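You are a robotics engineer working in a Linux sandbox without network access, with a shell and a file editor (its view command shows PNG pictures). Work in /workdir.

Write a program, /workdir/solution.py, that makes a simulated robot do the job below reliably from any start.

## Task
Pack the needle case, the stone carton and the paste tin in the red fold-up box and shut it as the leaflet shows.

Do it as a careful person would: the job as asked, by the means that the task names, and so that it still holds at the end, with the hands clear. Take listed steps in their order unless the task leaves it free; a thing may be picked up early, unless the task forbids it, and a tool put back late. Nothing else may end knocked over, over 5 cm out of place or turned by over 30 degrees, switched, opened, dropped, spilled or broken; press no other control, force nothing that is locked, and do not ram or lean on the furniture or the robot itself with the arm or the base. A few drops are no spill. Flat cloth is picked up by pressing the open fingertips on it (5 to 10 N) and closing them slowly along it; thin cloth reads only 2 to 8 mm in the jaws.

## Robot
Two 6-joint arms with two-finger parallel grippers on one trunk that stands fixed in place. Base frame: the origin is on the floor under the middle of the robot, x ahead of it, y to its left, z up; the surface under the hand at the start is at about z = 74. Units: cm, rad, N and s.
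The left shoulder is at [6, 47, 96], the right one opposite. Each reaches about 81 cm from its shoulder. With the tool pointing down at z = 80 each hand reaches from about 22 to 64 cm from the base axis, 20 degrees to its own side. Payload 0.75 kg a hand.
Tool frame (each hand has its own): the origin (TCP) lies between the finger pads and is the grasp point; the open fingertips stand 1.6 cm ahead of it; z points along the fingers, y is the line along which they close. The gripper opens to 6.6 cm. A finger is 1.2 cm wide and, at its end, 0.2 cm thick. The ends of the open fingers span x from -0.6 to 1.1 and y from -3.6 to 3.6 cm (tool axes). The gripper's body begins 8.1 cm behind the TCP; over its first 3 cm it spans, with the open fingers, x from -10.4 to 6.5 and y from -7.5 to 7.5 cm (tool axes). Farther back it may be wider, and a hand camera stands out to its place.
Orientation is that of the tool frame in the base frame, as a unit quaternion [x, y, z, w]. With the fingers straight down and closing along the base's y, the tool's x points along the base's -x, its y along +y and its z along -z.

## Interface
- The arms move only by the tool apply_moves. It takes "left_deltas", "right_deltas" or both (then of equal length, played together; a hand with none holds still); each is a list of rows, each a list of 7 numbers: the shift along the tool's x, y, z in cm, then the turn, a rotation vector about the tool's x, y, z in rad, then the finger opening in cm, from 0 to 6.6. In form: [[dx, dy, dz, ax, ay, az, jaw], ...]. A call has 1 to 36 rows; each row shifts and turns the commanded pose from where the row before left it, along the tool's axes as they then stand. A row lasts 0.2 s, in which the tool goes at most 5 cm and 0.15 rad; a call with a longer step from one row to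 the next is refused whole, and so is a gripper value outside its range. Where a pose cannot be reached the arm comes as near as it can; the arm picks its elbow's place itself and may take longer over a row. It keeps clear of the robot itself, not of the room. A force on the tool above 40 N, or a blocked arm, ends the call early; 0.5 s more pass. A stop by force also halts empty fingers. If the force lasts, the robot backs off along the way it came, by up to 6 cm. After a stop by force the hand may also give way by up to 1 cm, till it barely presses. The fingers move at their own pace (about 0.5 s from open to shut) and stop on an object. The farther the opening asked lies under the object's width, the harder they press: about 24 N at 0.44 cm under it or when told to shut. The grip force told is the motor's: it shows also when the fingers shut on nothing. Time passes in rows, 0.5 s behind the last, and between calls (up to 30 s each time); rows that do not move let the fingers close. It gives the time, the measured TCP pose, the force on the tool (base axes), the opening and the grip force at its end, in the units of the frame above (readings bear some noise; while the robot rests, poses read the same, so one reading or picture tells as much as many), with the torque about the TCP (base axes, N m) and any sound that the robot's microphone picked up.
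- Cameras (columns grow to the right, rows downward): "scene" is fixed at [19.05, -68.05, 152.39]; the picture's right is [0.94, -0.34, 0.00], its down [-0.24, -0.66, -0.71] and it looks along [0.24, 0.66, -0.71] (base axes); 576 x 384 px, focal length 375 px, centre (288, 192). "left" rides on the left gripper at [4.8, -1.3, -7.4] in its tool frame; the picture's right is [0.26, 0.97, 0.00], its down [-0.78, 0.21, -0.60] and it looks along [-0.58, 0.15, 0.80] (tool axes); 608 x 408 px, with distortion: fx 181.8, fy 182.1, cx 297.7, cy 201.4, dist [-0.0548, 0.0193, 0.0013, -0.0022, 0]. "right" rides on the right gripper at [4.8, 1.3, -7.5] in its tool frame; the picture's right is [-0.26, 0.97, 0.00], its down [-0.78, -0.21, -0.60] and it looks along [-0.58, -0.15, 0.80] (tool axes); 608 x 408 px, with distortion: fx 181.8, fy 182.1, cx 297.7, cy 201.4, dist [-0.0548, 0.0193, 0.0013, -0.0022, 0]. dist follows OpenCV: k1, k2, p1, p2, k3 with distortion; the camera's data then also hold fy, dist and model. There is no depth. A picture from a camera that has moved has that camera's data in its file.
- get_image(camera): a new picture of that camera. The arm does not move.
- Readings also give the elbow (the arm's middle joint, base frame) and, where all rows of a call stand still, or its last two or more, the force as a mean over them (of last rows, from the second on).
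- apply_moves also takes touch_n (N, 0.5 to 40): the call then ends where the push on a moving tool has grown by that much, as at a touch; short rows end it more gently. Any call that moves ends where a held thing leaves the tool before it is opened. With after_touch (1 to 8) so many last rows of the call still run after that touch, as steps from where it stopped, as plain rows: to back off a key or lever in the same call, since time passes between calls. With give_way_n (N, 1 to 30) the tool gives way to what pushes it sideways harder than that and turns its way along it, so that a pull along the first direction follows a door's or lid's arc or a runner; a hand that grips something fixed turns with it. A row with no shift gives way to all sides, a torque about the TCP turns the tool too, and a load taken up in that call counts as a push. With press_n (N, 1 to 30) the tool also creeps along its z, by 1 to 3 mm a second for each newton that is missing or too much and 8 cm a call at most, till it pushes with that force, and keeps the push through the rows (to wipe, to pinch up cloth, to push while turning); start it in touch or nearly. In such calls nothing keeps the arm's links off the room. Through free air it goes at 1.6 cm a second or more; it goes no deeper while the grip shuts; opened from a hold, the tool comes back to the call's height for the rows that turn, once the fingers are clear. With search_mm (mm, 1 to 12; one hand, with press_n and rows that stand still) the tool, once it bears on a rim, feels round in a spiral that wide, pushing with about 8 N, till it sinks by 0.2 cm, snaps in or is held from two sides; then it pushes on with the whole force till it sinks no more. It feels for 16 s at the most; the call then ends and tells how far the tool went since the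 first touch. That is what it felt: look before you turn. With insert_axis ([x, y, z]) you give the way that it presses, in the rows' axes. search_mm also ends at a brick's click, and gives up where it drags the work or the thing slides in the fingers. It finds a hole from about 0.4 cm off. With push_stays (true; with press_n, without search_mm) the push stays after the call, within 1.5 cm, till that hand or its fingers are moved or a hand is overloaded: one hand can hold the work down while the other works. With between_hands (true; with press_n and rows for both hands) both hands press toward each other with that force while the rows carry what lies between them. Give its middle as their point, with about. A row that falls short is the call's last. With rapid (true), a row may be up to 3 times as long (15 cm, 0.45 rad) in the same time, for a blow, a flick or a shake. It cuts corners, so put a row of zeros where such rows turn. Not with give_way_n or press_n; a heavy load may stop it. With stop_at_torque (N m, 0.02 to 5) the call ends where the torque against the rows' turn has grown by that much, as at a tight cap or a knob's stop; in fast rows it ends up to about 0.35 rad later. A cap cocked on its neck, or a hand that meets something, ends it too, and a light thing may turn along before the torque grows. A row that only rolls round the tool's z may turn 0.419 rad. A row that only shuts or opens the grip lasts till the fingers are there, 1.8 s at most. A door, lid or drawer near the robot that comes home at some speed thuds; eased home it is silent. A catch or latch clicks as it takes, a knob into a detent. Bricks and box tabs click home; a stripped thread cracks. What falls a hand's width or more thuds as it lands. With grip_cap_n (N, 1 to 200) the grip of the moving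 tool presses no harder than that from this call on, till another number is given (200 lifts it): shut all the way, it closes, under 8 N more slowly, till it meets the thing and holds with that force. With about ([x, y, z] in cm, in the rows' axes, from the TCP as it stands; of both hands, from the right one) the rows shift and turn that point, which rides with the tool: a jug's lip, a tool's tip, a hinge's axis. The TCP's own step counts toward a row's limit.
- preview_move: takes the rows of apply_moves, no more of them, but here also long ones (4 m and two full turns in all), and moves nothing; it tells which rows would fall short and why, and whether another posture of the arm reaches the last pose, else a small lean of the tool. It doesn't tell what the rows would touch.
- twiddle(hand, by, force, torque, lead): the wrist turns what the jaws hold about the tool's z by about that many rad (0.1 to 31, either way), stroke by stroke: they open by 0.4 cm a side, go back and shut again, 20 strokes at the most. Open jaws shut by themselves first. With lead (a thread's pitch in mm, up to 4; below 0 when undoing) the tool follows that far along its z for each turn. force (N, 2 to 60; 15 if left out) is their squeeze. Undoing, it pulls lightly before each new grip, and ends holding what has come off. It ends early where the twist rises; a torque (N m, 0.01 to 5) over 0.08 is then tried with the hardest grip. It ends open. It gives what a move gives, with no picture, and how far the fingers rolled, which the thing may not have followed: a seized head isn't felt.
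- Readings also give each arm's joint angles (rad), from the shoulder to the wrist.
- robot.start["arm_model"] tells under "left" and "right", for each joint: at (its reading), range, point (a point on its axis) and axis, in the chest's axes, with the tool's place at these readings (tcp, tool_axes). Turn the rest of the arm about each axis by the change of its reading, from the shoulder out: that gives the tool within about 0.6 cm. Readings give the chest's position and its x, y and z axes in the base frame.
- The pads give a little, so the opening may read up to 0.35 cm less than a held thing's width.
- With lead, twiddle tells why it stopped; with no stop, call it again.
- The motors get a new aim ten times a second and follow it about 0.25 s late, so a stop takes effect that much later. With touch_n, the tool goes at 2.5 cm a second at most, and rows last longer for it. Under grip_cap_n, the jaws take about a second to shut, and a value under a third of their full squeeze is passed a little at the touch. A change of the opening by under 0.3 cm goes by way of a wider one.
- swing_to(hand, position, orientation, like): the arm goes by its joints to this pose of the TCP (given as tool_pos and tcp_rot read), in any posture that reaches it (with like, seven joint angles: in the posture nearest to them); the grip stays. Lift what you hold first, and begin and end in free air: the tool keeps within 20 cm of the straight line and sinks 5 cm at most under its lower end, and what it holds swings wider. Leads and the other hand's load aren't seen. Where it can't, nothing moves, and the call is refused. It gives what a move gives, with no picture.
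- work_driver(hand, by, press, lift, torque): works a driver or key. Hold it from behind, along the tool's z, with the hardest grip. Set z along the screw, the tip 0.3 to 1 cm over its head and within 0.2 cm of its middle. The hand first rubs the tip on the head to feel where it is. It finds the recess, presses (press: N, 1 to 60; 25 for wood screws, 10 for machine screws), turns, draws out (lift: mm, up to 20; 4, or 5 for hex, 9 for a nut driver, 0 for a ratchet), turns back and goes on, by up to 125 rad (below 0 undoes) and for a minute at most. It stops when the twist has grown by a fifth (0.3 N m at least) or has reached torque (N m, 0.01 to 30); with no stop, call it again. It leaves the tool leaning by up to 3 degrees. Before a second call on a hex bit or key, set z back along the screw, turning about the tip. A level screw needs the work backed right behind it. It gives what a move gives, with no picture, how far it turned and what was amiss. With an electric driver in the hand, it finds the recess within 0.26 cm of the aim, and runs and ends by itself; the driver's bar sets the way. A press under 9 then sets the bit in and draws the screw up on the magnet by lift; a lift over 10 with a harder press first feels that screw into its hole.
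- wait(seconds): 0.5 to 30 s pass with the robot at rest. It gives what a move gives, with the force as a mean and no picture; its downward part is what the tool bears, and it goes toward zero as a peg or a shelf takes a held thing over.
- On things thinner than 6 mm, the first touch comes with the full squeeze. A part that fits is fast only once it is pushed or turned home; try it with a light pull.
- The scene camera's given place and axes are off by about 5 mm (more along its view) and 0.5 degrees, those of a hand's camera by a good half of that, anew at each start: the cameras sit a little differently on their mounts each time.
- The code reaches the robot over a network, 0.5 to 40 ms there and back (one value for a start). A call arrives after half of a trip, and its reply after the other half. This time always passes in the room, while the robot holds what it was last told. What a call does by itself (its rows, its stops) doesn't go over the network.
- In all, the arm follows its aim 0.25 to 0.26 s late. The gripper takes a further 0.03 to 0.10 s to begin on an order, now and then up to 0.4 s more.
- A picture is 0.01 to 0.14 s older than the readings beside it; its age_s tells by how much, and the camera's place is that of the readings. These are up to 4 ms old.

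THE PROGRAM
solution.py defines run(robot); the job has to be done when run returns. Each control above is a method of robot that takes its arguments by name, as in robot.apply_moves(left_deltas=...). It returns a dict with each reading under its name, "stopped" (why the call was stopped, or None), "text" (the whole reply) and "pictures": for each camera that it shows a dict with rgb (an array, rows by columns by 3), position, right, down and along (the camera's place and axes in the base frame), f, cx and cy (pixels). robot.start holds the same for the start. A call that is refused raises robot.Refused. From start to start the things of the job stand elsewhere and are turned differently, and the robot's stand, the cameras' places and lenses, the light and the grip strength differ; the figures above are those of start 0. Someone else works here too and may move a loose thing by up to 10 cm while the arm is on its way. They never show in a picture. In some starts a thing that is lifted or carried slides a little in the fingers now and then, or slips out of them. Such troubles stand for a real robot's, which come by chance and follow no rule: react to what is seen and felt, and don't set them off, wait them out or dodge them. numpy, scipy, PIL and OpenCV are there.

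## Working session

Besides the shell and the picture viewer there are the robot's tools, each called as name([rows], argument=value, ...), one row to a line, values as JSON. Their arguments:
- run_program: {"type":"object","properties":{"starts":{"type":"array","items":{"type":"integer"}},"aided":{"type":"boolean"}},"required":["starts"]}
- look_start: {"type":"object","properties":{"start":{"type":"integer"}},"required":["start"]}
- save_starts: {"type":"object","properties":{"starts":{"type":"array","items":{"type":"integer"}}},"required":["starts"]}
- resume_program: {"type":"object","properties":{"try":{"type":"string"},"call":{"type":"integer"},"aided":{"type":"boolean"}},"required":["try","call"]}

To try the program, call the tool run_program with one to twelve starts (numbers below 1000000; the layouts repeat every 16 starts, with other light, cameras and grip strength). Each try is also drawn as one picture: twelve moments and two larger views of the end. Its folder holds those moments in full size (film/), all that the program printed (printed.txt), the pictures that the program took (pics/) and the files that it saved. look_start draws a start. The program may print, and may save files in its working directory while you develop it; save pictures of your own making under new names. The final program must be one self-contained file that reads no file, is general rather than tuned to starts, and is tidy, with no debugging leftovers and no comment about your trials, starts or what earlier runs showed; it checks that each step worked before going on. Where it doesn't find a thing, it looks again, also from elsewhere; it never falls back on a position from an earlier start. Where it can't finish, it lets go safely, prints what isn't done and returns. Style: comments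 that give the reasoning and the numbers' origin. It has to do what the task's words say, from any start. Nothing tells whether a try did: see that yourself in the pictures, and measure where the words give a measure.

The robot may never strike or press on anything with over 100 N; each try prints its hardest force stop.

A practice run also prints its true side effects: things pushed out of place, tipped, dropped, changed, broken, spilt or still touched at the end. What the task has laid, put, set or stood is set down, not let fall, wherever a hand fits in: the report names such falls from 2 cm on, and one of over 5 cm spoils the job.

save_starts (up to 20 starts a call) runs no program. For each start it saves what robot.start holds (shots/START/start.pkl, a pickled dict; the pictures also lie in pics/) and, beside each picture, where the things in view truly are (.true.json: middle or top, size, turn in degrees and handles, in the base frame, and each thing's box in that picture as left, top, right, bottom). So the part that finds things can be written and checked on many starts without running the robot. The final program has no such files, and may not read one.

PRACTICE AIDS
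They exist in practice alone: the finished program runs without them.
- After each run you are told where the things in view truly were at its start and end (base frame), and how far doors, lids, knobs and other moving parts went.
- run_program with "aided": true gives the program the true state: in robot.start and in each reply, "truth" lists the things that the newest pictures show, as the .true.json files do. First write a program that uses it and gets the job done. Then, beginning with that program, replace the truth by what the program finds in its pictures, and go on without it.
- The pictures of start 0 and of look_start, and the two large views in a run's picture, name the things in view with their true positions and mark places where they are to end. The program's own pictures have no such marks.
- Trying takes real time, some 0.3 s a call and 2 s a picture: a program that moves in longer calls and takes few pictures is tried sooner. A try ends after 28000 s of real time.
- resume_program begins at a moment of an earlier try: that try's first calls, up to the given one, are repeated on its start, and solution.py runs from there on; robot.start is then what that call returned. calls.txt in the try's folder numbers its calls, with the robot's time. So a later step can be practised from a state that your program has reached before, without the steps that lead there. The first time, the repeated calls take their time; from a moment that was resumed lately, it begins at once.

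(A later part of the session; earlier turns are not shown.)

```bash
cd /workdir && cat src/8_job.py
```

```text
# ---------------------------------------------------------------------------------------------------- the job

def look(robot, box, cameras, *guesses, scan=()):
    """Update the model from new pictures; each guess is {crease: angle} for a state that the box may be in."""
    pictures = [robot.picture(camera) for camera in cameras]
    if box.fit(pictures, guesses, scan):
        return
    if None not in cameras:
        pictures.append(robot.picture())
    believed = box.place
    box.search(pictures)
    if not box.fit(pictures, guesses, scan):
        box.place = believed
        raise Stuck("the box does not look as it should")


def shapes(row, *angles):
    """Guesses for a row of creases."""
    return [dict(zip(row, shape)) for shape in angles]


def viewing_pose(arm, point, distance=26, tilt=22):
    """A pose from which the camera has `point` in the part of its picture that the fingers leave clear."""
    away = -LEFT * arm.side
    axes = [tool_axes(away * tan(angle) - UP, np.cross(UP, away)) for angle in range(tilt, 60, 4)]
    poses = [pose(R, point - R @ (arm.mount[:3, 3] + distance * vec(-0.17, 0, 1))) for R in axes]
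    return next(filter(arm.reaches, poses), poses[0])


def leaflet_foot(picture, box):
    """The x at which the leaflet meets the table, told by its nearest red drawing, which shows up to 5 cm beyond."""
    red = (picture.from_above(picture.red) > 0.5) & ~footprint(flat_outlines(box.place), 2) & (MAP[..., 0] > 50)
    red = cv2.morphologyEx(red.astype(np.uint8), cv2.MORPH_OPEN, np.ones((2, 2), np.uint8)) > 0
    return MAP[red][:, 0].min(initial=90) - 5


class Job:
    """The fore arm is the one at the front wall's end of the box, the aft arm the one at the lid's end."""
    # Where the box's origin is put along y (toward the fore arm), so that both arms reach what a stage needs.
    SIDES_Y, EARS_Y, CURL_Y, ROLL_Y, WINGS_Y = 7, 1, 9, 3, 9

    def __init__(self, link):
        self.robot, self.locked = Robot(link), ()
        # The slots keep the things 1.8 cm from the wings and leave room for the opening fingers, in this order.
        self.items = [Item("needle case", (12.5, 3.4, 1.9), "blue", (-4.3, 0.2, 90)),
                      Item("stone carton", (8.5, 3.0, 2.0), "yellow", (2.5, 3.3, 0)),
                      Item("paste tin", (5.4, 5.4, 2.0), "green", (2.4, -2.4, 90))]

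    def stages(self):
        return [("find the box and the things", self.survey), ("make room", self.make_room),
                ("fold up the sides", self.sides), ("fold in the ears", self.ears),
                ("crease the front wall", self.crease_front), ("lock the front wall", self.lock_front),
                ("pack the things", self.pack), ("raise the back wall", self.back),
                ("fold the lid's wings", self.wings), ("fold the flap", self.flap), ("shut the lid", self.lid)]

    def until(self, done, action, *args):
        """Do something, up to four times, till the pictures bear it out."""
        for _ in range(4):
            try:
                action(*args)
            except Stuck as trouble:
                print("Trying again:", trouble)
                self.let_go()
                self.look_afresh()
            if done():
                return
            dev.say("NOT DONE", action.__name__, args)  # dev
        raise Stuck("four attempts did not do it")

    def let_go(self):
        """Take all force off, open the jaws a little, draw back and park."""
        robot = self.robot
        for arm in robot.arms:
            T = arm.goal
            robot.move(arm, (T, arm.jaw, NO_PUSH), (T, min(OPEN, arm.width + 1.5)), T, T, backed(T, 2))
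            rise(robot, arm, 14)
        robot.travel({arm: arm.parked() for arm in robot.arms})

    def look_afresh(self):
        """After a mishap any crease that has been worked on, and is not locked, may stand elsewhere."""
        loose = [name for name, angle in self.box.angles.items() if abs(angle) > 3 and name not in self.locked]
        self.inspect({self.fore: -8, self.aft: 14}, distance=36, scan=loose)

    def inspect(self, ys, *guesses, scan=(), distance=26):
        """Look at the box, each camera of {arm: y} at that place on its middle line."""
        for arm in ys:
            arm.jaw = OPEN
        self.robot.travel({arm: viewing_pose(arm, self.box.at(0, y, 2), distance) for arm, y in ys.items()})
        look(self.robot, self.box, list(ys), *guesses, scan=scan)

    def work_place(self, y, edge=None, far=False):
        """Where the box should lie for a stage; with `edge`, for lifting its far or near edge, that far out.

        A finger beside the near edge needs the table under it (x = 25.7 or more is safe) and the gripper has to
        clear the platform; beside the far edge it needs 1.8 cm before the leaflet.
        """
        x = min(38.3, self.foot - 14.7) if edge is None else min(26.5 + edge, self.foot - (1.8 if far else 0.7) - edge)
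        return vec(x, y * self.fore.side, self.box.place[2] + wrapped(self.yaw - self.box.place[2]))

    def bring(self, place):
        """Slide the box to a place, unless it is there."""
        box, hands = self.box, {self.fore: -1, self.aft: 22}
        for slack in (1, 1, 1.3, 2):
            # Only across the table is the room scarce.
            if (np.abs(place - box.place) < slack * vec(0.5 if self.foot < 58 else 0.9, 1.5, 3)).all():
                return
            drag(self.robot, box, place - box.place, hands)
            look(self.robot, box, hands)
        raise Stuck("the box does not slide to where it is wanted")

    def survey(self):
        robot = self.robot
        self.box = box = calibrate(robot)
        # The box is turned the shorter way round till it lies along the table; `near` is the sign of its near side.
        self.near = 1 if cos(box.place[2]) < 0 else -1
        self.yaw = 180 if self.near > 0 else 0
        self.fore, self.aft = robot.arms[::self.near]
        pictures = [robot.picture(camera) for camera in (None, *robot.arms)]
        self.foot = self.fore.leaflet_x = self.aft.leaflet_x = leaflet_foot(pictures[0], box)
        dev.say("   foot", self.foot)  # dev
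        for item in self.items:
            find_item(robot, item, pictures)

    def needed_room(self):
        """Map of what the blank will slide over, and of the lane in which a hand scoops up the front wall."""
        stops = [self.box.place, self.work_place(self.SIDES_Y, SIDE_X + SIDE), self.work_place(self.EARS_Y),
                 self.work_place(self.CURL_Y)]
        outlines = [outline for place in [stops[0]] + between(stops, 8) for outline in flat_outlines(place)]
        return footprint(outlines + [carry(lying(*stops[-1]), [(-3, 0, 0), (3, 0, 0), (3, -28, 0), (-3, -28, 0)])], 2)

    def others(self, item):
        return [other for other in self.items if other is not item]

    def set_aside(self, item):
        """Carry a thing to the nearest free place at an end of the table."""
        taken = self.needed_room() | footprint([other.outline_at(other.place) for other in self.others(item)], 2.5)
        places = [vec(x, y * np.sign(item.place[1]), yaw)
                  for x in range(30, 52, 2) for y in range(33, 48, 2) for yaw in (0, 90)]
        for place in sorted(places, key=lambda place: item.apart(place, item.place)):
            x, y = np.abs(item.outline_at(place)).T
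            if (x.min() > 27 and y.max() < 50 and not (footprint([item.outline_at(place)], 1) & taken).any()
                    and plan_grasp(self.robot, self.box, item, self.others(item), place)):
                return move_item(self.robot, self.box, item, self.others(item), place)
        raise Stuck(f"there is no free place for the {item.name}")

    def make_room(self):
        for item in self.items:
            def clear():
                return not (footprint([item.outline_at(item.place)]) & self.needed_room()).any()

            if not clear():
                self.until(clear, self.set_aside, item)

    def fold_pair(self, kind, far_arm, y, middle, crease, width, final, force):
        """Fold up the two sides or the two wings. Each hand keeps to its own half of the box.

        Each panel is first pinned while the rest of the box is tipped up about its crease, which leaves it standing
        10 to 15 degrees off the table; from there a pad can sweep it over.
        """
        robot, box, near = self.robot, self.box, self.near
        hands, tries = {near: robot.other(far_arm), -near: far_arm}, {near: 0, -near: 0}
        names = {s: kind + sign for s, sign in SIGN.items()}

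        def tip():
            # The flatter panel is pinned. The more the other one stands up already, the better the pad takes it.
            s = min(tries, key=lambda s: box.angles[names[s]] + 2 * tries[s])
            tries[s] += 1
            self.bring(self.work_place(y, crease + width, far=s == near))
            C = box.crease(names[s], middle, inward=True)
            hold_down(robot, hands[s], box.at(s * (crease + 2.3), middle), 20, 5 * C[:3, 0], 30)
            heave(robot, hands[-s], C, 2 * crease + width, 47)
            robot.lift([hands[s]], 9)
            look(robot, box, robot.arms, *({names[s]: a, names[-s]: box.angles[names[-s]]} for a in (14, 0)))

        def fold(s, name):
            self.bring(self.work_place(y, crease + width, far=s != near))
            stagger = 2 * box.way(0, 1)[1] * hands[s].side      # each hand a little toward its own shoulder
            C = box.crease(name, middle + stagger)
            hold_down(robot, hands[-s], box.at(-4.5 * s, middle - stagger), 20, 4 * C[:3, 0])
            sweep(robot, hands[s], C, width, box.angles[name], final, force)
            robot.lift([hands[-s]], 9)
            look(robot, box, robot.arms, {name: 88}, {name: 55}, {name: box.angles[name]})

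        for least, of in ((3, max), (7, min)):
            self.until(lambda: of(box.angles[name] for name in names.values()) > least, tip)
        for s in (-near, near):
            self.until(lambda: box.angles[names[s]] > 78, fold, s, names[s])

    def sides(self):
        self.fold_pair("side", self.fore, self.SIDES_Y, 0, SIDE_X, SIDE, 158, 8)

    def ears(self):
        robot, box = self.robot, self.box

        def fold(end, arm, holder, y, least):
            self.bring(self.work_place(self.EARS_Y))
            pair = [end + sign for sign in "+-"]
            # Folding a side presses its ears on the table and leaves them bent outward, by up to 45 degrees.
            self.inspect({arm: 1.1 * y}, scan=pair)
            hold_down(robot, holder, box.at(0, -1.15 * y), 15)
            for name in pair:
                # The front ears get caught in the front wall. Those at the back have to stand square by
                # themselves, or the lid's wings would come down on them; so they are folded much further.
                if box.angles[name] <= least and end == "front ear":
                    twist_ear(robot, arm, box, name, 142, 6)
                elif box.angles[name] <= least:
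                    twist_ear(robot, arm, box, name, 115, 1)
                    squeeze_ear(robot, arm, box, name)
            robot.lift([holder], 10)
            self.inspect({arm: y, holder: -0.5 * y}, scan=pair)

        for end, *how, least in (("front ear", self.fore, self.aft, -9, 68), ("back ear", self.aft, self.fore, 9, 78)):
            self.until(lambda: min(box.angles[end + sign] for sign in "+-") > least, fold, end, *how, least)

    def crease_front(self):
        robot, box, fore, aft, angles = self.robot, self.box, self.fore, self.aft, self.box.angles

        def lift_edge():
            # This row is shorter than the box is wide, so it takes more force than tipping the box did.
            hold_down(robot, aft, box.at(0, 3), 28, 10 * box.way(0, -1), 34)
            self.inspect({fore: -15}, distance=20)
            heave(robot, fore, box.crease("front"), INNER - INNER_Y - WALL_Y, 58, (19, 19, 16), (0, 8, 16))
            robot.lift([aft], 10)
            self.inspect({fore: -15}, *shapes(FRONT_ROW, (9, 5, 0), (16, 6, 2), (0, 0, 0)), distance=20)

        def curl():
            self.bring(self.work_place(self.CURL_Y))
            hold_down(robot, aft, box.at(0, 3), tilt=34)
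            self.inspect({fore: -15}, distance=22)
            before = [angles[name] for name in FRONT_ROW]
            curl_front(robot, fore, aft, box)
            self.inspect({fore: -13, aft: 3}, *shapes(FRONT_ROW, (24, 12, 58), before))

        self.until(lambda: box.height("inner", 0, INNER_Y - INNER) > 0.9, lift_edge)
        self.until(lambda: angles["front"] > 15 and angles["top"] + angles["inner"] > 45, curl)

    def lock_front(self):
        robot, box, fore, aft, angles = self.robot, self.box, self.fore, self.aft, self.box.angles
        locked = {"front": 90, "top": 86, "inner": 94, "front ear+": 90, "front ear-": 90, "side+": 89, "side-": 89}

        def roll():
            self.bring(self.work_place(self.ROLL_Y))
            hold_down(robot, aft, box.at(2 * self.near, 3), 20, 4 * box.way(0, -1), 34)
            for name in ("side+", "side-"):
                if angles[name] < 84:
                    nudge_side(robot, fore, box, name)
            rise(robot, fore, 14)
            self.inspect({fore: -13})
            roll_front(robot, fore, aft, box, self.near)
            # Unless its tabs hold it, the wall springs back by 30 degrees or so.
            self.inspect({fore: -9, aft: 3}, locked, {"front": 58, "top": 45, "inner": 65})

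        self.until(lambda: angles["front"] > 80 and angles["top"] + angles["inner"] > 160, roll)
        self.locked = locked

    def pack(self):
        robot, box = self.robot, self.box

        def slot(item):
            x, y, yaw = item.slot
            return vec(*box.at(x * self.near, y)[:2], box.place[2] + yaw)

        def put(item):
            if not plan_grasp(robot, box, item, self.others(item), slot(item)):
                self.set_aside(item)
            move_item(robot, box, item, self.others(item), slot(item))

        self.until(lambda: True, self.bring, self.work_place(self.ROLL_Y))
        for item in self.items:
            self.until(lambda: item.apart(item.place, slot(item)) < 1.0, put, item)

    def look_at_lid(self, *guesses):
        self.aft.jaw = OPEN
        self.robot.travel({self.aft: viewing_pose(self.aft, self.box.at(0, 25, 8), 30, 30)})
        look(self.robot, self.box, [self.aft, None], *guesses)

    def hold_front(self):
        """Have the fore hand hold the box, unless it does already."""
        if not self.fore.push.any():
            self.inspect({self.fore: -8, self.aft: 22}, distance=34 if self.box.angles["back"] > 5 else 26)
            grip_front(self.robot, self.fore, self.box)

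    def back(self):
        robot, box, aft, angles = self.robot, self.box, self.aft, self.box.angles

        def lift_edge():
            self.hold_front()
            self.inspect({aft: 29}, distance=22)
            heave(robot, aft, box.crease("back"), FLAP_Y + FLAP - WALL_Y, 42, (12, 11, 9), (0, 8, 16))
            self.look_at_lid(*shapes(BACK_ROW, (8, 4, 0), (14, 8, 0), (0, 0, 0)))

        def lift():
            self.hold_front()
            raise_back(robot, aft, box)
            self.look_at_lid(*shapes(BACK_ROW, *((a, 5, 0) for a in range(4, 45, 8))))

        self.until(lambda: box.height("flap", 0, FLAP_Y + FLAP) > 0.9, lift_edge)
        self.until(lambda: angles["back"] > 20, lift)

    def wings(self):
        robot, box, aft, angles = self.robot, self.box, self.aft, self.box.angles

        def fold(s, name):
            self.hold_front()
            before = angles[name]
            twist_wing(robot, aft, box, s)
            self.look_at_lid({name: 85}, {name: 55}, {name: before})

        for s in (self.near, -self.near):
            self.until(lambda: angles["wing" + SIGN[s]] > 50, fold, s, "wing" + SIGN[s])

    def flap(self):
        robot, box, fore, angles = self.robot, self.box, self.fore, self.box.angles

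        def fold():
            self.hold_front()
            fold_flap(robot, self.aft, box)
            self.look_at_lid(*shapes(BACK_ROW, *((a, 3, b) for a in (20, 28, 36) for b in (65, 20))))

        self.until(lambda: angles["flap"] > 50, fold)
        robot.move(fore, (fore.goal, 0.0, NO_PUSH), (fore.goal, 3.2), fore.goal, fore.goal, raised(fore.goal, 8))

    def lid(self):
        robot, box, angles = self.robot, self.box, self.box.angles

        def shut():
            shut_lid(robot, self.fore, self.aft, box)
            robot.wait(5)       # a lid that does not hold has opened by then
            states = [(90, 90, 90), (85, 82, 70), (75, 65, 65), (55, 50, 65), (50, 25, 65)]
            self.inspect({self.fore: -8, self.aft: 8}, *shapes(BACK_ROW, *states), distance=34)

        self.until(lambda: angles["back"] > 82 and angles["back"] + angles["lid"] > 175, shut)


def run(robot):
    job = Job(robot)
    stages = job.stages()
    for number, (_, stage) in enumerate(stages):
        try:
            stage()
        except (Stuck, robot.Refused) as trouble:
            print(f"Stopped: {trouble}. Not done: " + "; ".join(text for text, _ in stages[number:]) + ".")
            break
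    else:
        print("The three things are packed and the box is shut.")
    try:
        job.let_go()
    except (Stuck, robot.Refused) as trouble:
        print("The hands could not be parked:", trouble)
```

```bash
cd /workdir && cat src/1_geometry.py src/3_box.py
```

```text
"""Fold a mailer box from its flat blank, pack three things in it and shut it.

The arms' readings are off by several degrees and card has to be met within a millimetre or two, so the program
first calibrates both arms on the blank. From then on it keeps a model of the box (its place and the angle of
every crease), fits it to new pictures after each step and repeats a step that the pictures do not bear out.
A crease springs back to about 0.6 of the widest angle that it has been at, so each is folded well past square.

Units: cm, N and s; angles are in degrees, those of the joints in rad. A pose is a 4 x 4 matrix.
"""
import re
from contextlib import suppress

import cv2
import numpy as np
from scipy.optimize import least_squares
from scipy.spatial.transform import Rotation

TABLE_Z = 74.0
AHEAD, LEFT, UP = np.eye(3)
NO_PUSH = np.zeros(3)


class Stuck(Exception):
    """Something cannot be done; the text says what."""


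# ---------------------------------------------------------------------------------------------------- geometry

def vec(*numbers):
    return np.array(numbers, float)


def unit(v):
    return np.asarray(v, float) / np.linalg.norm(v)


def sin(degrees):
    return np.sin(np.radians(degrees))


def cos(degrees):
    return np.cos(np.radians(degrees))


def tan(degrees):
    return np.tan(np.radians(degrees))


def wrapped(degrees, period=360):
    return (degrees + period / 2) % period - period / 2


def turn(rotation_vector):
    return cv2.Rodrigues(np.asarray(rotation_vector, float))[0]


def turn_vector(matrix):
    return Rotation.from_matrix(matrix).as_rotvec()


def about(axis, degrees):
    return turn(unit(axis) * np.radians(degrees))


def pose(rotation=np.eye(3), position=(0, 0, 0)):
    T = np.eye(4)
    T[:3, :3], T[:3, 3] = rotation, position
    return T


def lying(x, y, yaw):
    """Frame of a thing that lies on the table."""
    return pose(about(UP, yaw), (x, y, TABLE_Z))


def inverse(T):
    return pose(T[:3, :3].T, -T[:3, :3].T @ T[:3, 3])


def carry(T, points):
    return np.asarray(points, float) @ T[:3, :3].T + T[:3, 3]


def raised(T, height):
    return pose(T[:3, :3], T[:3, 3] + UP * height)


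def backed(T, distance):
    """The tool pose T drawn back along its fingers."""
    return T @ pose(position=(0, 0, -distance))


def nudged(T, x):
    """T shifted by x[:3] and turned by x[3:6] along its own axes."""
    return T @ pose(turn(np.radians(x[3:6])), x[:3])


def difference(A, B):
    """The six numbers that nudge A to B."""
    D = inverse(A) @ B
    return np.r_[D[:3, 3], np.degrees(turn_vector(D[:3, :3]))]


def blend(A, B, share):
    return nudged(A, share * difference(A, B))


def gap(A, B):
    """Distance and angle (rad) between two poses."""
    cosine = (np.trace(A[:3, :3].T @ B[:3, :3]) - 1) / 2
    return np.linalg.norm(A[:3, 3] - B[:3, 3]), np.arccos(np.clip(cosine, -1, 1))


def between(rows, steps):
    """The rows after the first, each reached in so many even steps."""
    rows = np.array(rows, float)
    return [a + (b - a) * k / steps for a, b in zip(rows, rows[1:]) for k in range(1, steps + 1)]


def tool_axes(along, jaw):
    """Rotation with z along the fingers and y as near to `jaw` as it can be."""
    z = unit(along)
    x = unit(np.cross(jaw, z))
    return np.column_stack([x, np.cross(z, x), z])
# ---------------------------------------------------------------------------------------------------- the box

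# The blank in its own frame: x across, y from the front wall to the lid, z up from the table. The measures are
# those of this make of box, taken from close pictures of the flat blank.
CARD = 0.3
SIDE_X, WALL_Y, EAR_Y, WALL = 9.14, 8.66, 8.31, 4.8
TOP_Y, INNER_Y, LID_Y, FLAP_Y, WING_X = -13.45, -14.15, 13.47, 29.75, 8.68
SIDE, WING, INNER, FLAP = 4.83, 4.07, 4.65, 3.85        # widths of the free panels
HEIGHT = WALL + CARD
SIGN = {1: "+", -1: "-"}
FRONT_ROW, BACK_ROW = ("front", "top", "inner"), ("back", "lid", "flap")


def blank_panels():
    """For each panel: the panel it hangs on, a point on its crease, the crease's axis and its flat outline."""
    def both_halves(*half):
        return [*half] + [(-x, y) for x, y in reversed(half)]

    panels = {
        "base": (None, (0, 0), (1, 0), both_halves((SIDE_X, -WALL_Y), (SIDE_X, WALL_Y))),
        "front": ("base", (0, -WALL_Y), (-1, 0), both_halves((9.15, TOP_Y), (9.15, -WALL_Y))),
        "top": ("front", (0, TOP_Y), (-1, 0), both_halves((9.0, INNER_Y), (9.0, TOP_Y))),
        "inner": ("top", (0, INNER_Y), (-1, 0),
                  both_halves((3.3, -18.8), (3.5, -19.1), (6.7, -19.1), (6.9, -18.8), (8.6, -18.8), (8.8, INNER_Y))),
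        "back": ("base", (0, WALL_Y), (1, 0), both_halves((9.1, WALL_Y), (9.1, LID_Y))),
        "lid": ("back", (0, LID_Y), (1, 0), both_halves((WING_X, LID_Y), (WING_X, FLAP_Y))),
        "flap": ("lid", (0, FLAP_Y), (1, 0), both_halves((8.2, FLAP_Y), (7.05, 33.6))),
    }
    for s, sign in SIGN.items():
        def half(*points):
            return [(s * x, y) for x, y in points][::s]

        side = "side" + sign
        panels[side] = ("base", (s * SIDE_X, 0), (0, -s),
                        half((SIDE_X, -EAR_Y), (13.97, -EAR_Y), (13.97, EAR_Y), (SIDE_X, EAR_Y)))
        panels["front ear" + sign] = (side, (0, -EAR_Y), (-1, 0), half(
            (9.45, -14.2), (12.8, -14.2), (13.8, -12.3), (13.8, -EAR_Y), (9.45, -EAR_Y)))
        panels["back ear" + sign] = (side, (0, EAR_Y), (1, 0), half(
            (9.45, EAR_Y), (13.8, EAR_Y), (13.8, 11.9), (12.7, 13.8), (9.45, 13.8)))
        panels["wing" + sign] = ("lid", (s * WING_X, 0), (0, -s), half(
            (WING_X, 14.0), (9.9, 14.6), (11.2, 16.0), (12.75, 18.5), (12.75, 27.5), (WING_X, 28.9)))
    return {name: (parent, vec(*point, CARD / 2), vec(*axis, 0), np.array(outline, float))
            for name, (parent, point, axis, outline) in panels.items()}


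PANELS = blank_panels()
CREASES = list(PANELS)[1:]
OUTLINES = [outline for *_, outline in PANELS.values()]
SLOTS = [np.array([(a, -7.76), (b, -7.76), (b, -8.12), (a, -8.12)]) for a, b in ((3.3, 6.9), (-6.9, -3.3))]
GRID, CORNER = 0.02, vec(-15, -20)


def blank_raster():
    """The blank as a fine raster of panel numbers, for quick ray tests."""
    labels = np.full((int(55 / GRID), int(30 / GRID)), 255, np.uint8)
    for number, outline in [*enumerate(OUTLINES)] + [(255, slot) for slot in SLOTS]:
        cv2.fillPoly(labels, [np.round((outline - CORNER) / GRID).astype(np.int32)], number)
    return labels


def blank_rim(step=0.5):
    """Points along the outlines of both faces: panel number, place, direction and outward normal."""
    rows = []
    for number, outline in [*enumerate(OUTLINES)] + [(0, slot) for slot in SLOTS]:
        for a, b in zip(outline, np.roll(outline, -1, 0)):
            n, t = int(np.ceil(np.linalg.norm(b - a) / step)), unit(b - a)
            rows += [[number, *(a + (k + 0.5) / n * (b - a)), z, *t, 0, t[1], -t[0], 0]
                     for k in range(n) for z in (0, CARD)]
    rows = np.array(rows)
    return rows[:, 0].astype(int), rows[:, 1:4], rows[:, 4:7], rows[:, 7:10]


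RASTER = blank_raster()
RIM_PANEL, RIM_POINT, RIM_ALONG, RIM_OUT = blank_rim()


def flat_outlines(place):
    return [outline @ about(UP, place[2])[:2, :2].T + place[:2] for outline in OUTLINES]


def panel_poses(angles):
    """Where each panel's flat coordinates lie in the box's frame."""
    poses = {"base": np.eye(4)}
    for name in CREASES:
        parent, point, axis, _ = PANELS[name]
        R = turn(axis * np.radians(angles.get(name, 0.0)))
        poses[name] = poses[parent] @ pose(R, point - R @ point)
    return poses


def panel_frames(box_pose, angles):
    return box_pose @ np.array(list(panel_poses(angles).values()))


def placed(frames, panel, points):
    return np.einsum("nij,nj->ni", frames[panel, :3, :3], points) + frames[panel, :3, 3]


def cast(frames, rays):
    """First panel on each ray and its depth; `frames` are the panels' poses in the camera's frame."""
    first, depth = np.full(len(rays), -1), np.full(len(rays), np.inf)
    for number, T in enumerate(frames):
        eye, d = -T[:3, 3] @ T[:3, :3], rays @ T[:3, :3]
        for z in (0.0, CARD / 2, CARD):
            t = (z - eye[2]) / np.where(np.abs(d[:, 2]) < 1e-9, 1e-9, d[:, 2])
            cell = (eye[:2] + t[:, None] * d[:, :2] - CORNER) / GRID + 0.5
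            cell = np.clip(cell, 0, vec(*RASTER.shape[::-1]) - 1).astype(int)
            hit = (RASTER[cell[:, 1], cell[:, 0]] == number) & (t > 0) & (t < depth)
            first[hit], depth[hit] = number, t[hit]
    return first, depth


def visible_rim(picture, frames):
    """Rim points that make an edge: numbers, pixels, outward normals, whether no card is behind, weights."""
    P = placed(frames, RIM_PANEL, RIM_POINT)
    uv = picture.pixels(P)
    keep = np.flatnonzero((P[:, 2] > 1.5) & picture.inside(uv))
    P, uv, panel = P[keep], uv[keep], RIM_PANEL[keep]
    along = picture.pixels(placed(frames, panel, RIM_POINT[keep] + 0.05 * RIM_ALONG[keep])) - uv
    length = np.linalg.norm(along, axis=1) + 1e-9
    normal = np.column_stack([along[:, 1], -along[:, 0]]) / length[:, None]
    # Outward is away from the middle of the card's thickness, a little way in from the rim.
    core = RIM_POINT[keep] * [1, 1, 0] + [0, 0, CARD / 2] - CARD / 2 * RIM_OUT[keep]
    core = picture.pixels(placed(frames, panel, core)) - uv
    normal *= -np.sign(np.sum(core * normal, axis=1))[:, None]
    _, own = cast(frames, picture.rays(uv - 0.3 * normal))
    beyond, depth = cast(frames, picture.rays(uv + 1.2 * normal))
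    seen = np.abs(own - P[:, 2]) < 0.25 + 0.03 * P[:, 2]
    alone = beyond < 0
    # Card shows against card only where the two face different ways, and so differ in shade.
    facing = np.abs(np.sum(frames[panel, :3, 2] * frames[beyond, :3, 2], axis=1))
    good = seen & (alone | (beyond != panel) & (facing < 0.9) & (depth > P[:, 2] + 0.8))
    # Far stretches of the rim crowd into few pixels and count for less.
    return keep[good], uv[good], normal[good], alone[good], np.minimum(1, 2.5 * length[good])


def find_edges(picture, uv, normal, alone, reach):
    """How many pixels along each normal the picture's edge lies, and how clear it is (0 to 1)."""
    steps = np.arange(-reach - 3, reach + 4, dtype=float)
    line = uv[:, None] + steps[None, :, None] * normal[:, None]
    red, light, green, shade = (sample(i, line) for i in (picture.red, picture.light, picture.green, picture.shade))
    # Against the table green rises by 0.2 or more within two pixels; between panels the shade steps by about 12 %.
    rise = green[:, 3:-1] - green[:, 1:-3]
    free = np.maximum(rise, 0) * red[:, :-4] * np.maximum(light[:, 4:], light[:, 3:-1]) / 0.2
    step = np.abs(shade[:, 3:-1] - shade[:, 1:-3]) * red[:, :-4] * red[:, 2:-2] * red[:, 4:] / 0.12
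    strength = np.where(alone[:, None], free, step)
    peaks = (strength[:, 1:-1] >= strength[:, :-2]) & (strength[:, 1:-1] >= strength[:, 2:])
    clear, offsets = np.minimum(strength[:, 1:-1], 1) * peaks, steps[3:-3]
    rows, best = np.arange(len(uv)), np.argmax(clear * (1 - 0.5 * (offsets / (reach + 1)) ** 2), axis=1)
    a, b, c = (np.where(alone[:, None], rise, step)[rows, best + k] for k in range(3))
    fine = np.clip(0.5 * (a - c) / np.minimum(a - 2 * b + c, -1e-6), -0.7, 0.7)     # top of a parabola
    return offsets[best] + fine, clear[rows, best] * (clear[rows, best] > 0.3)


def fit_edges(pictures, frames_for, start, spread, reaches=(24, 16, 10, 6, 4, 3, 2), prior=None):
    """Fit the numbers x so that the rim, as frames_for(x) puts it before each camera, lies on the pictures' edges.

    Each number is expected within `spread` of `prior`. Gives x, its covariance and the count of matched points.
    """
    x = np.array(start, float)
    prior = x.copy() if prior is None else prior
    trust = np.diag(np.asarray(spread, float) ** -2)
    for reach in reaches:
        now, moved = frames_for(x), [frames_for(x + 1e-3 * e) for e in np.eye(len(x))]
        J, miss, weight = [np.zeros((0, len(x)))], [np.zeros(0)], [np.zeros(0)]
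        for k, picture in enumerate(pictures):
            index, uv, normal, alone, share = visible_rim(picture, now[k])
            if len(index):
                offset, clear = find_edges(picture, uv, normal, alone, reach)
                shifts = [picture.pixels(placed(m[k], RIM_PANEL[index], RIM_POINT[index])) - uv for m in moved]
                J.append(np.einsum("pni,ni->np", np.array(shifts), normal) / 1e-3)
                miss.append(offset)
                weight.append(clear * share * np.where(alone, 1.0, 0.4))
        J, miss, weight = np.vstack(J), np.concatenate(miss), np.concatenate(weight)
        scale, change = max(0.7, reach / 3.5), np.zeros(len(x))
        for _ in range(5):
            # Outliers fade out. Neighbouring points err alike, so each counts as if it were 2.5 times less sure.
            w = weight / (1 + ((miss - J @ change) / scale) ** 2) ** 1.5 / (2.5 * scale) ** 2
            H = J.T @ (w[:, None] * J) + trust
            change = np.linalg.solve(H, J.T @ (w * miss) + trust @ (prior - x))
        x += change
    return x, np.linalg.inv(H), float(np.sum(weight * np.exp(-0.5 * (miss - J @ change) ** 2)))


def support(picture, frames):
    """Rim that lies on an edge of the picture counts for the model, rim in plain view that does not against it."""
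    _, uv, normal, alone, share = visible_rim(picture, frames)
    if not len(uv):
        return 0.0
    offset, clear = find_edges(picture, uv, normal, alone, 4)
    in_view = sample(picture.red + picture.light, uv[None])[0]
    return (share * np.where(alone, 1.0, 0.6)) @ (clear * np.exp(-0.5 * (offset / 1.7) ** 2) - 0.3 * in_view)


def votes(picture, frames):
    """How much of the free rim has card within and table beyond it, and how much has them the wrong way round."""
    _, uv, normal, alone, share = visible_rim(picture, frames)
    if not alone.any():
        return np.zeros(2)
    across = uv[alone, None] + vec(-3, 3)[None, :, None] * normal[alone, None]
    red, light = sample(picture.red, across), sample(picture.light, across)
    return share[alone] @ np.column_stack([red[:, 0] * light[:, 1], np.maximum(light[:, 0], red[:, 1])])


def find_flat_blank(pictures):
    """Place (x, y, yaw) of the flat blank, wherever it lies, and the share of it that shows red."""
    red, light = sum(p.from_above(p.red) for p in pictures), sum(p.from_above(p.light) for p in pictures)
    half = 76       # cells; the blank's farthest corner is 69 from its origin
    evidence = np.pad((red - light) / np.maximum(1, red + light), half).astype(np.float32)
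    found = []
    for yaw in range(0, 360, 4):
        place = vec(*MAP[half, half, :2], yaw)
        shape, wider = (footprint(flat_outlines(place), m)[:2 * half + 1, :2 * half + 1] for m in (0, 2))
        # Red counts for a place within the outline, and against it in a band round the outline.
        score = cv2.matchTemplate(evidence, (2.0 * shape - wider).astype(np.float32), cv2.TM_CCORR)
        i, j = np.unravel_index(np.argmax(score), score.shape)
        seen = np.maximum(evidence[i:i + 2 * half + 1, j:j + 2 * half + 1], 0)[shape].mean()
        found.append((score[i, j], vec(*MAP[i, j, :2], yaw), seen))
    return max(found, key=lambda entry: entry[0])[1:]


class Box:
    """What is known of the box: its place (x, y, yaw) and the angle of each crease."""

    def __init__(self, place):
        self.place, self.angles = np.array(place, float), dict.fromkeys(CREASES, 0.0)

    @property
    def frame(self):
        return lying(*self.place)

    def at(self, x, y, z=0.0):
        return carry(self.frame, (x, y, z))

    def way(self, x, y):
        return self.frame[:3, :3] @ vec(x, y, 0)

    def panel(self, name, angles):
        """Pose of a panel's flat coordinates in the base frame if the creases stood at `angles`."""
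        return self.frame @ panel_poses(angles)[name]

    def height(self, name, x, y):
        """How far that point of a panel now is above the table."""
        return carry(panel_poses(self.angles)[name], (x, y, 0))[2]

    def crease(self, name, along=0.0, inward=False):
        """Frame on the table under a crease: x out across the flat panel (or inward), y along the crease, z up."""
        _, point, axis, _ = PANELS[name]
        out = np.cross(UP, axis) * (-1 if inward else 1)
        return self.frame @ pose(np.column_stack([out, np.cross(UP, out), UP]), point * [1, 1, 0] + along * abs(axis))

    def fit(self, pictures, guesses, scanned):
        """Fit the model to the pictures and tell whether they agree.

        The fit starts from each guess at some creases; then each `scanned` crease is tried at all its angles.
        """
        loose = {name: 3 for name, angle in self.angles.items() if abs(angle) > 3}
        loose.update({name: 10 for guess in (*guesses, scanned) for name in guess})
        names, n = list(loose), 3 + len(loose)

        def frames_for(x):
            frames = panel_frames(lying(*x[:3]), {**self.angles, **dict(zip(names, x[3:n]))})
            return [inverse(nudged(p.place, own)) @ frames for p, own in zip(pictures, x[n:].reshape(-1, 6))]

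        def score(x):
            return sum(support(p, frames) for p, frames in zip(pictures, frames_for(x)))

        # Each calibrated camera may still be off by half a millimetre and 0.3 degrees.
        spread = np.r_[1, 1, 3, list(loose.values()), ([0.05] * 3 + [0.3] * 3) * len(pictures)]
        starts = [np.r_[self.place, [guess.get(name, self.angles[name]) for name in names], [0] * 6 * len(pictures)]
                  for guess in guesses or [{}]]
        x = max((fit_edges(pictures, frames_for, start, spread)[0] for start in starts), key=score)
        for name in scanned:
            k = 3 + names.index(name)
            start = max((np.r_[x[:k], a, x[k + 1:]] for a in range(-60 * ("ear" in name), 111, 5)), key=score)
            other = fit_edges(pictures, frames_for, start, spread, (6, 4, 3, 2))[0]
            if score(other) > score(x) + 1.5:
                x = other
        pro, contra = sum(votes(p, frames) for p, frames in zip(pictures, frames_for(x)))
        dev.fitted(self, pictures, frames_for(x), x[:3], dict(zip(names, x[3:n])), pro, contra, (guesses, scanned))  # dev
        if pro < 15 or contra > 0.6 * pro:
            return False
        self.place = x[:3]
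        self.angles.update(zip(names, x[3:n]))
        return True

    def search(self, pictures):
        """Move the model, by up to 12 cm and 30 degrees, to where most of its card shows red."""
        points = placed(panel_frames(np.eye(4), self.angles), RIM_PANEL, RIM_POINT - 0.8 * RIM_OUT)[::7]
        shifts = np.array([(x, y, 0) for x in range(-12, 13) for y in range(-12, 13)], float)
        found = []
        for swing in range(-30, 31, 5):
            P = carry(lying(*self.place + vec(0, 0, swing)), points) + shifts[:, None]
            score = sum(sample(p.red - p.light, p.project(P)).sum(axis=1) for p in pictures)
            found.append((score.max(), shifts[np.argmax(score)] + vec(0, 0, swing)))
        self.place = self.place + max(found, key=lambda entry: entry[0])[1]
```

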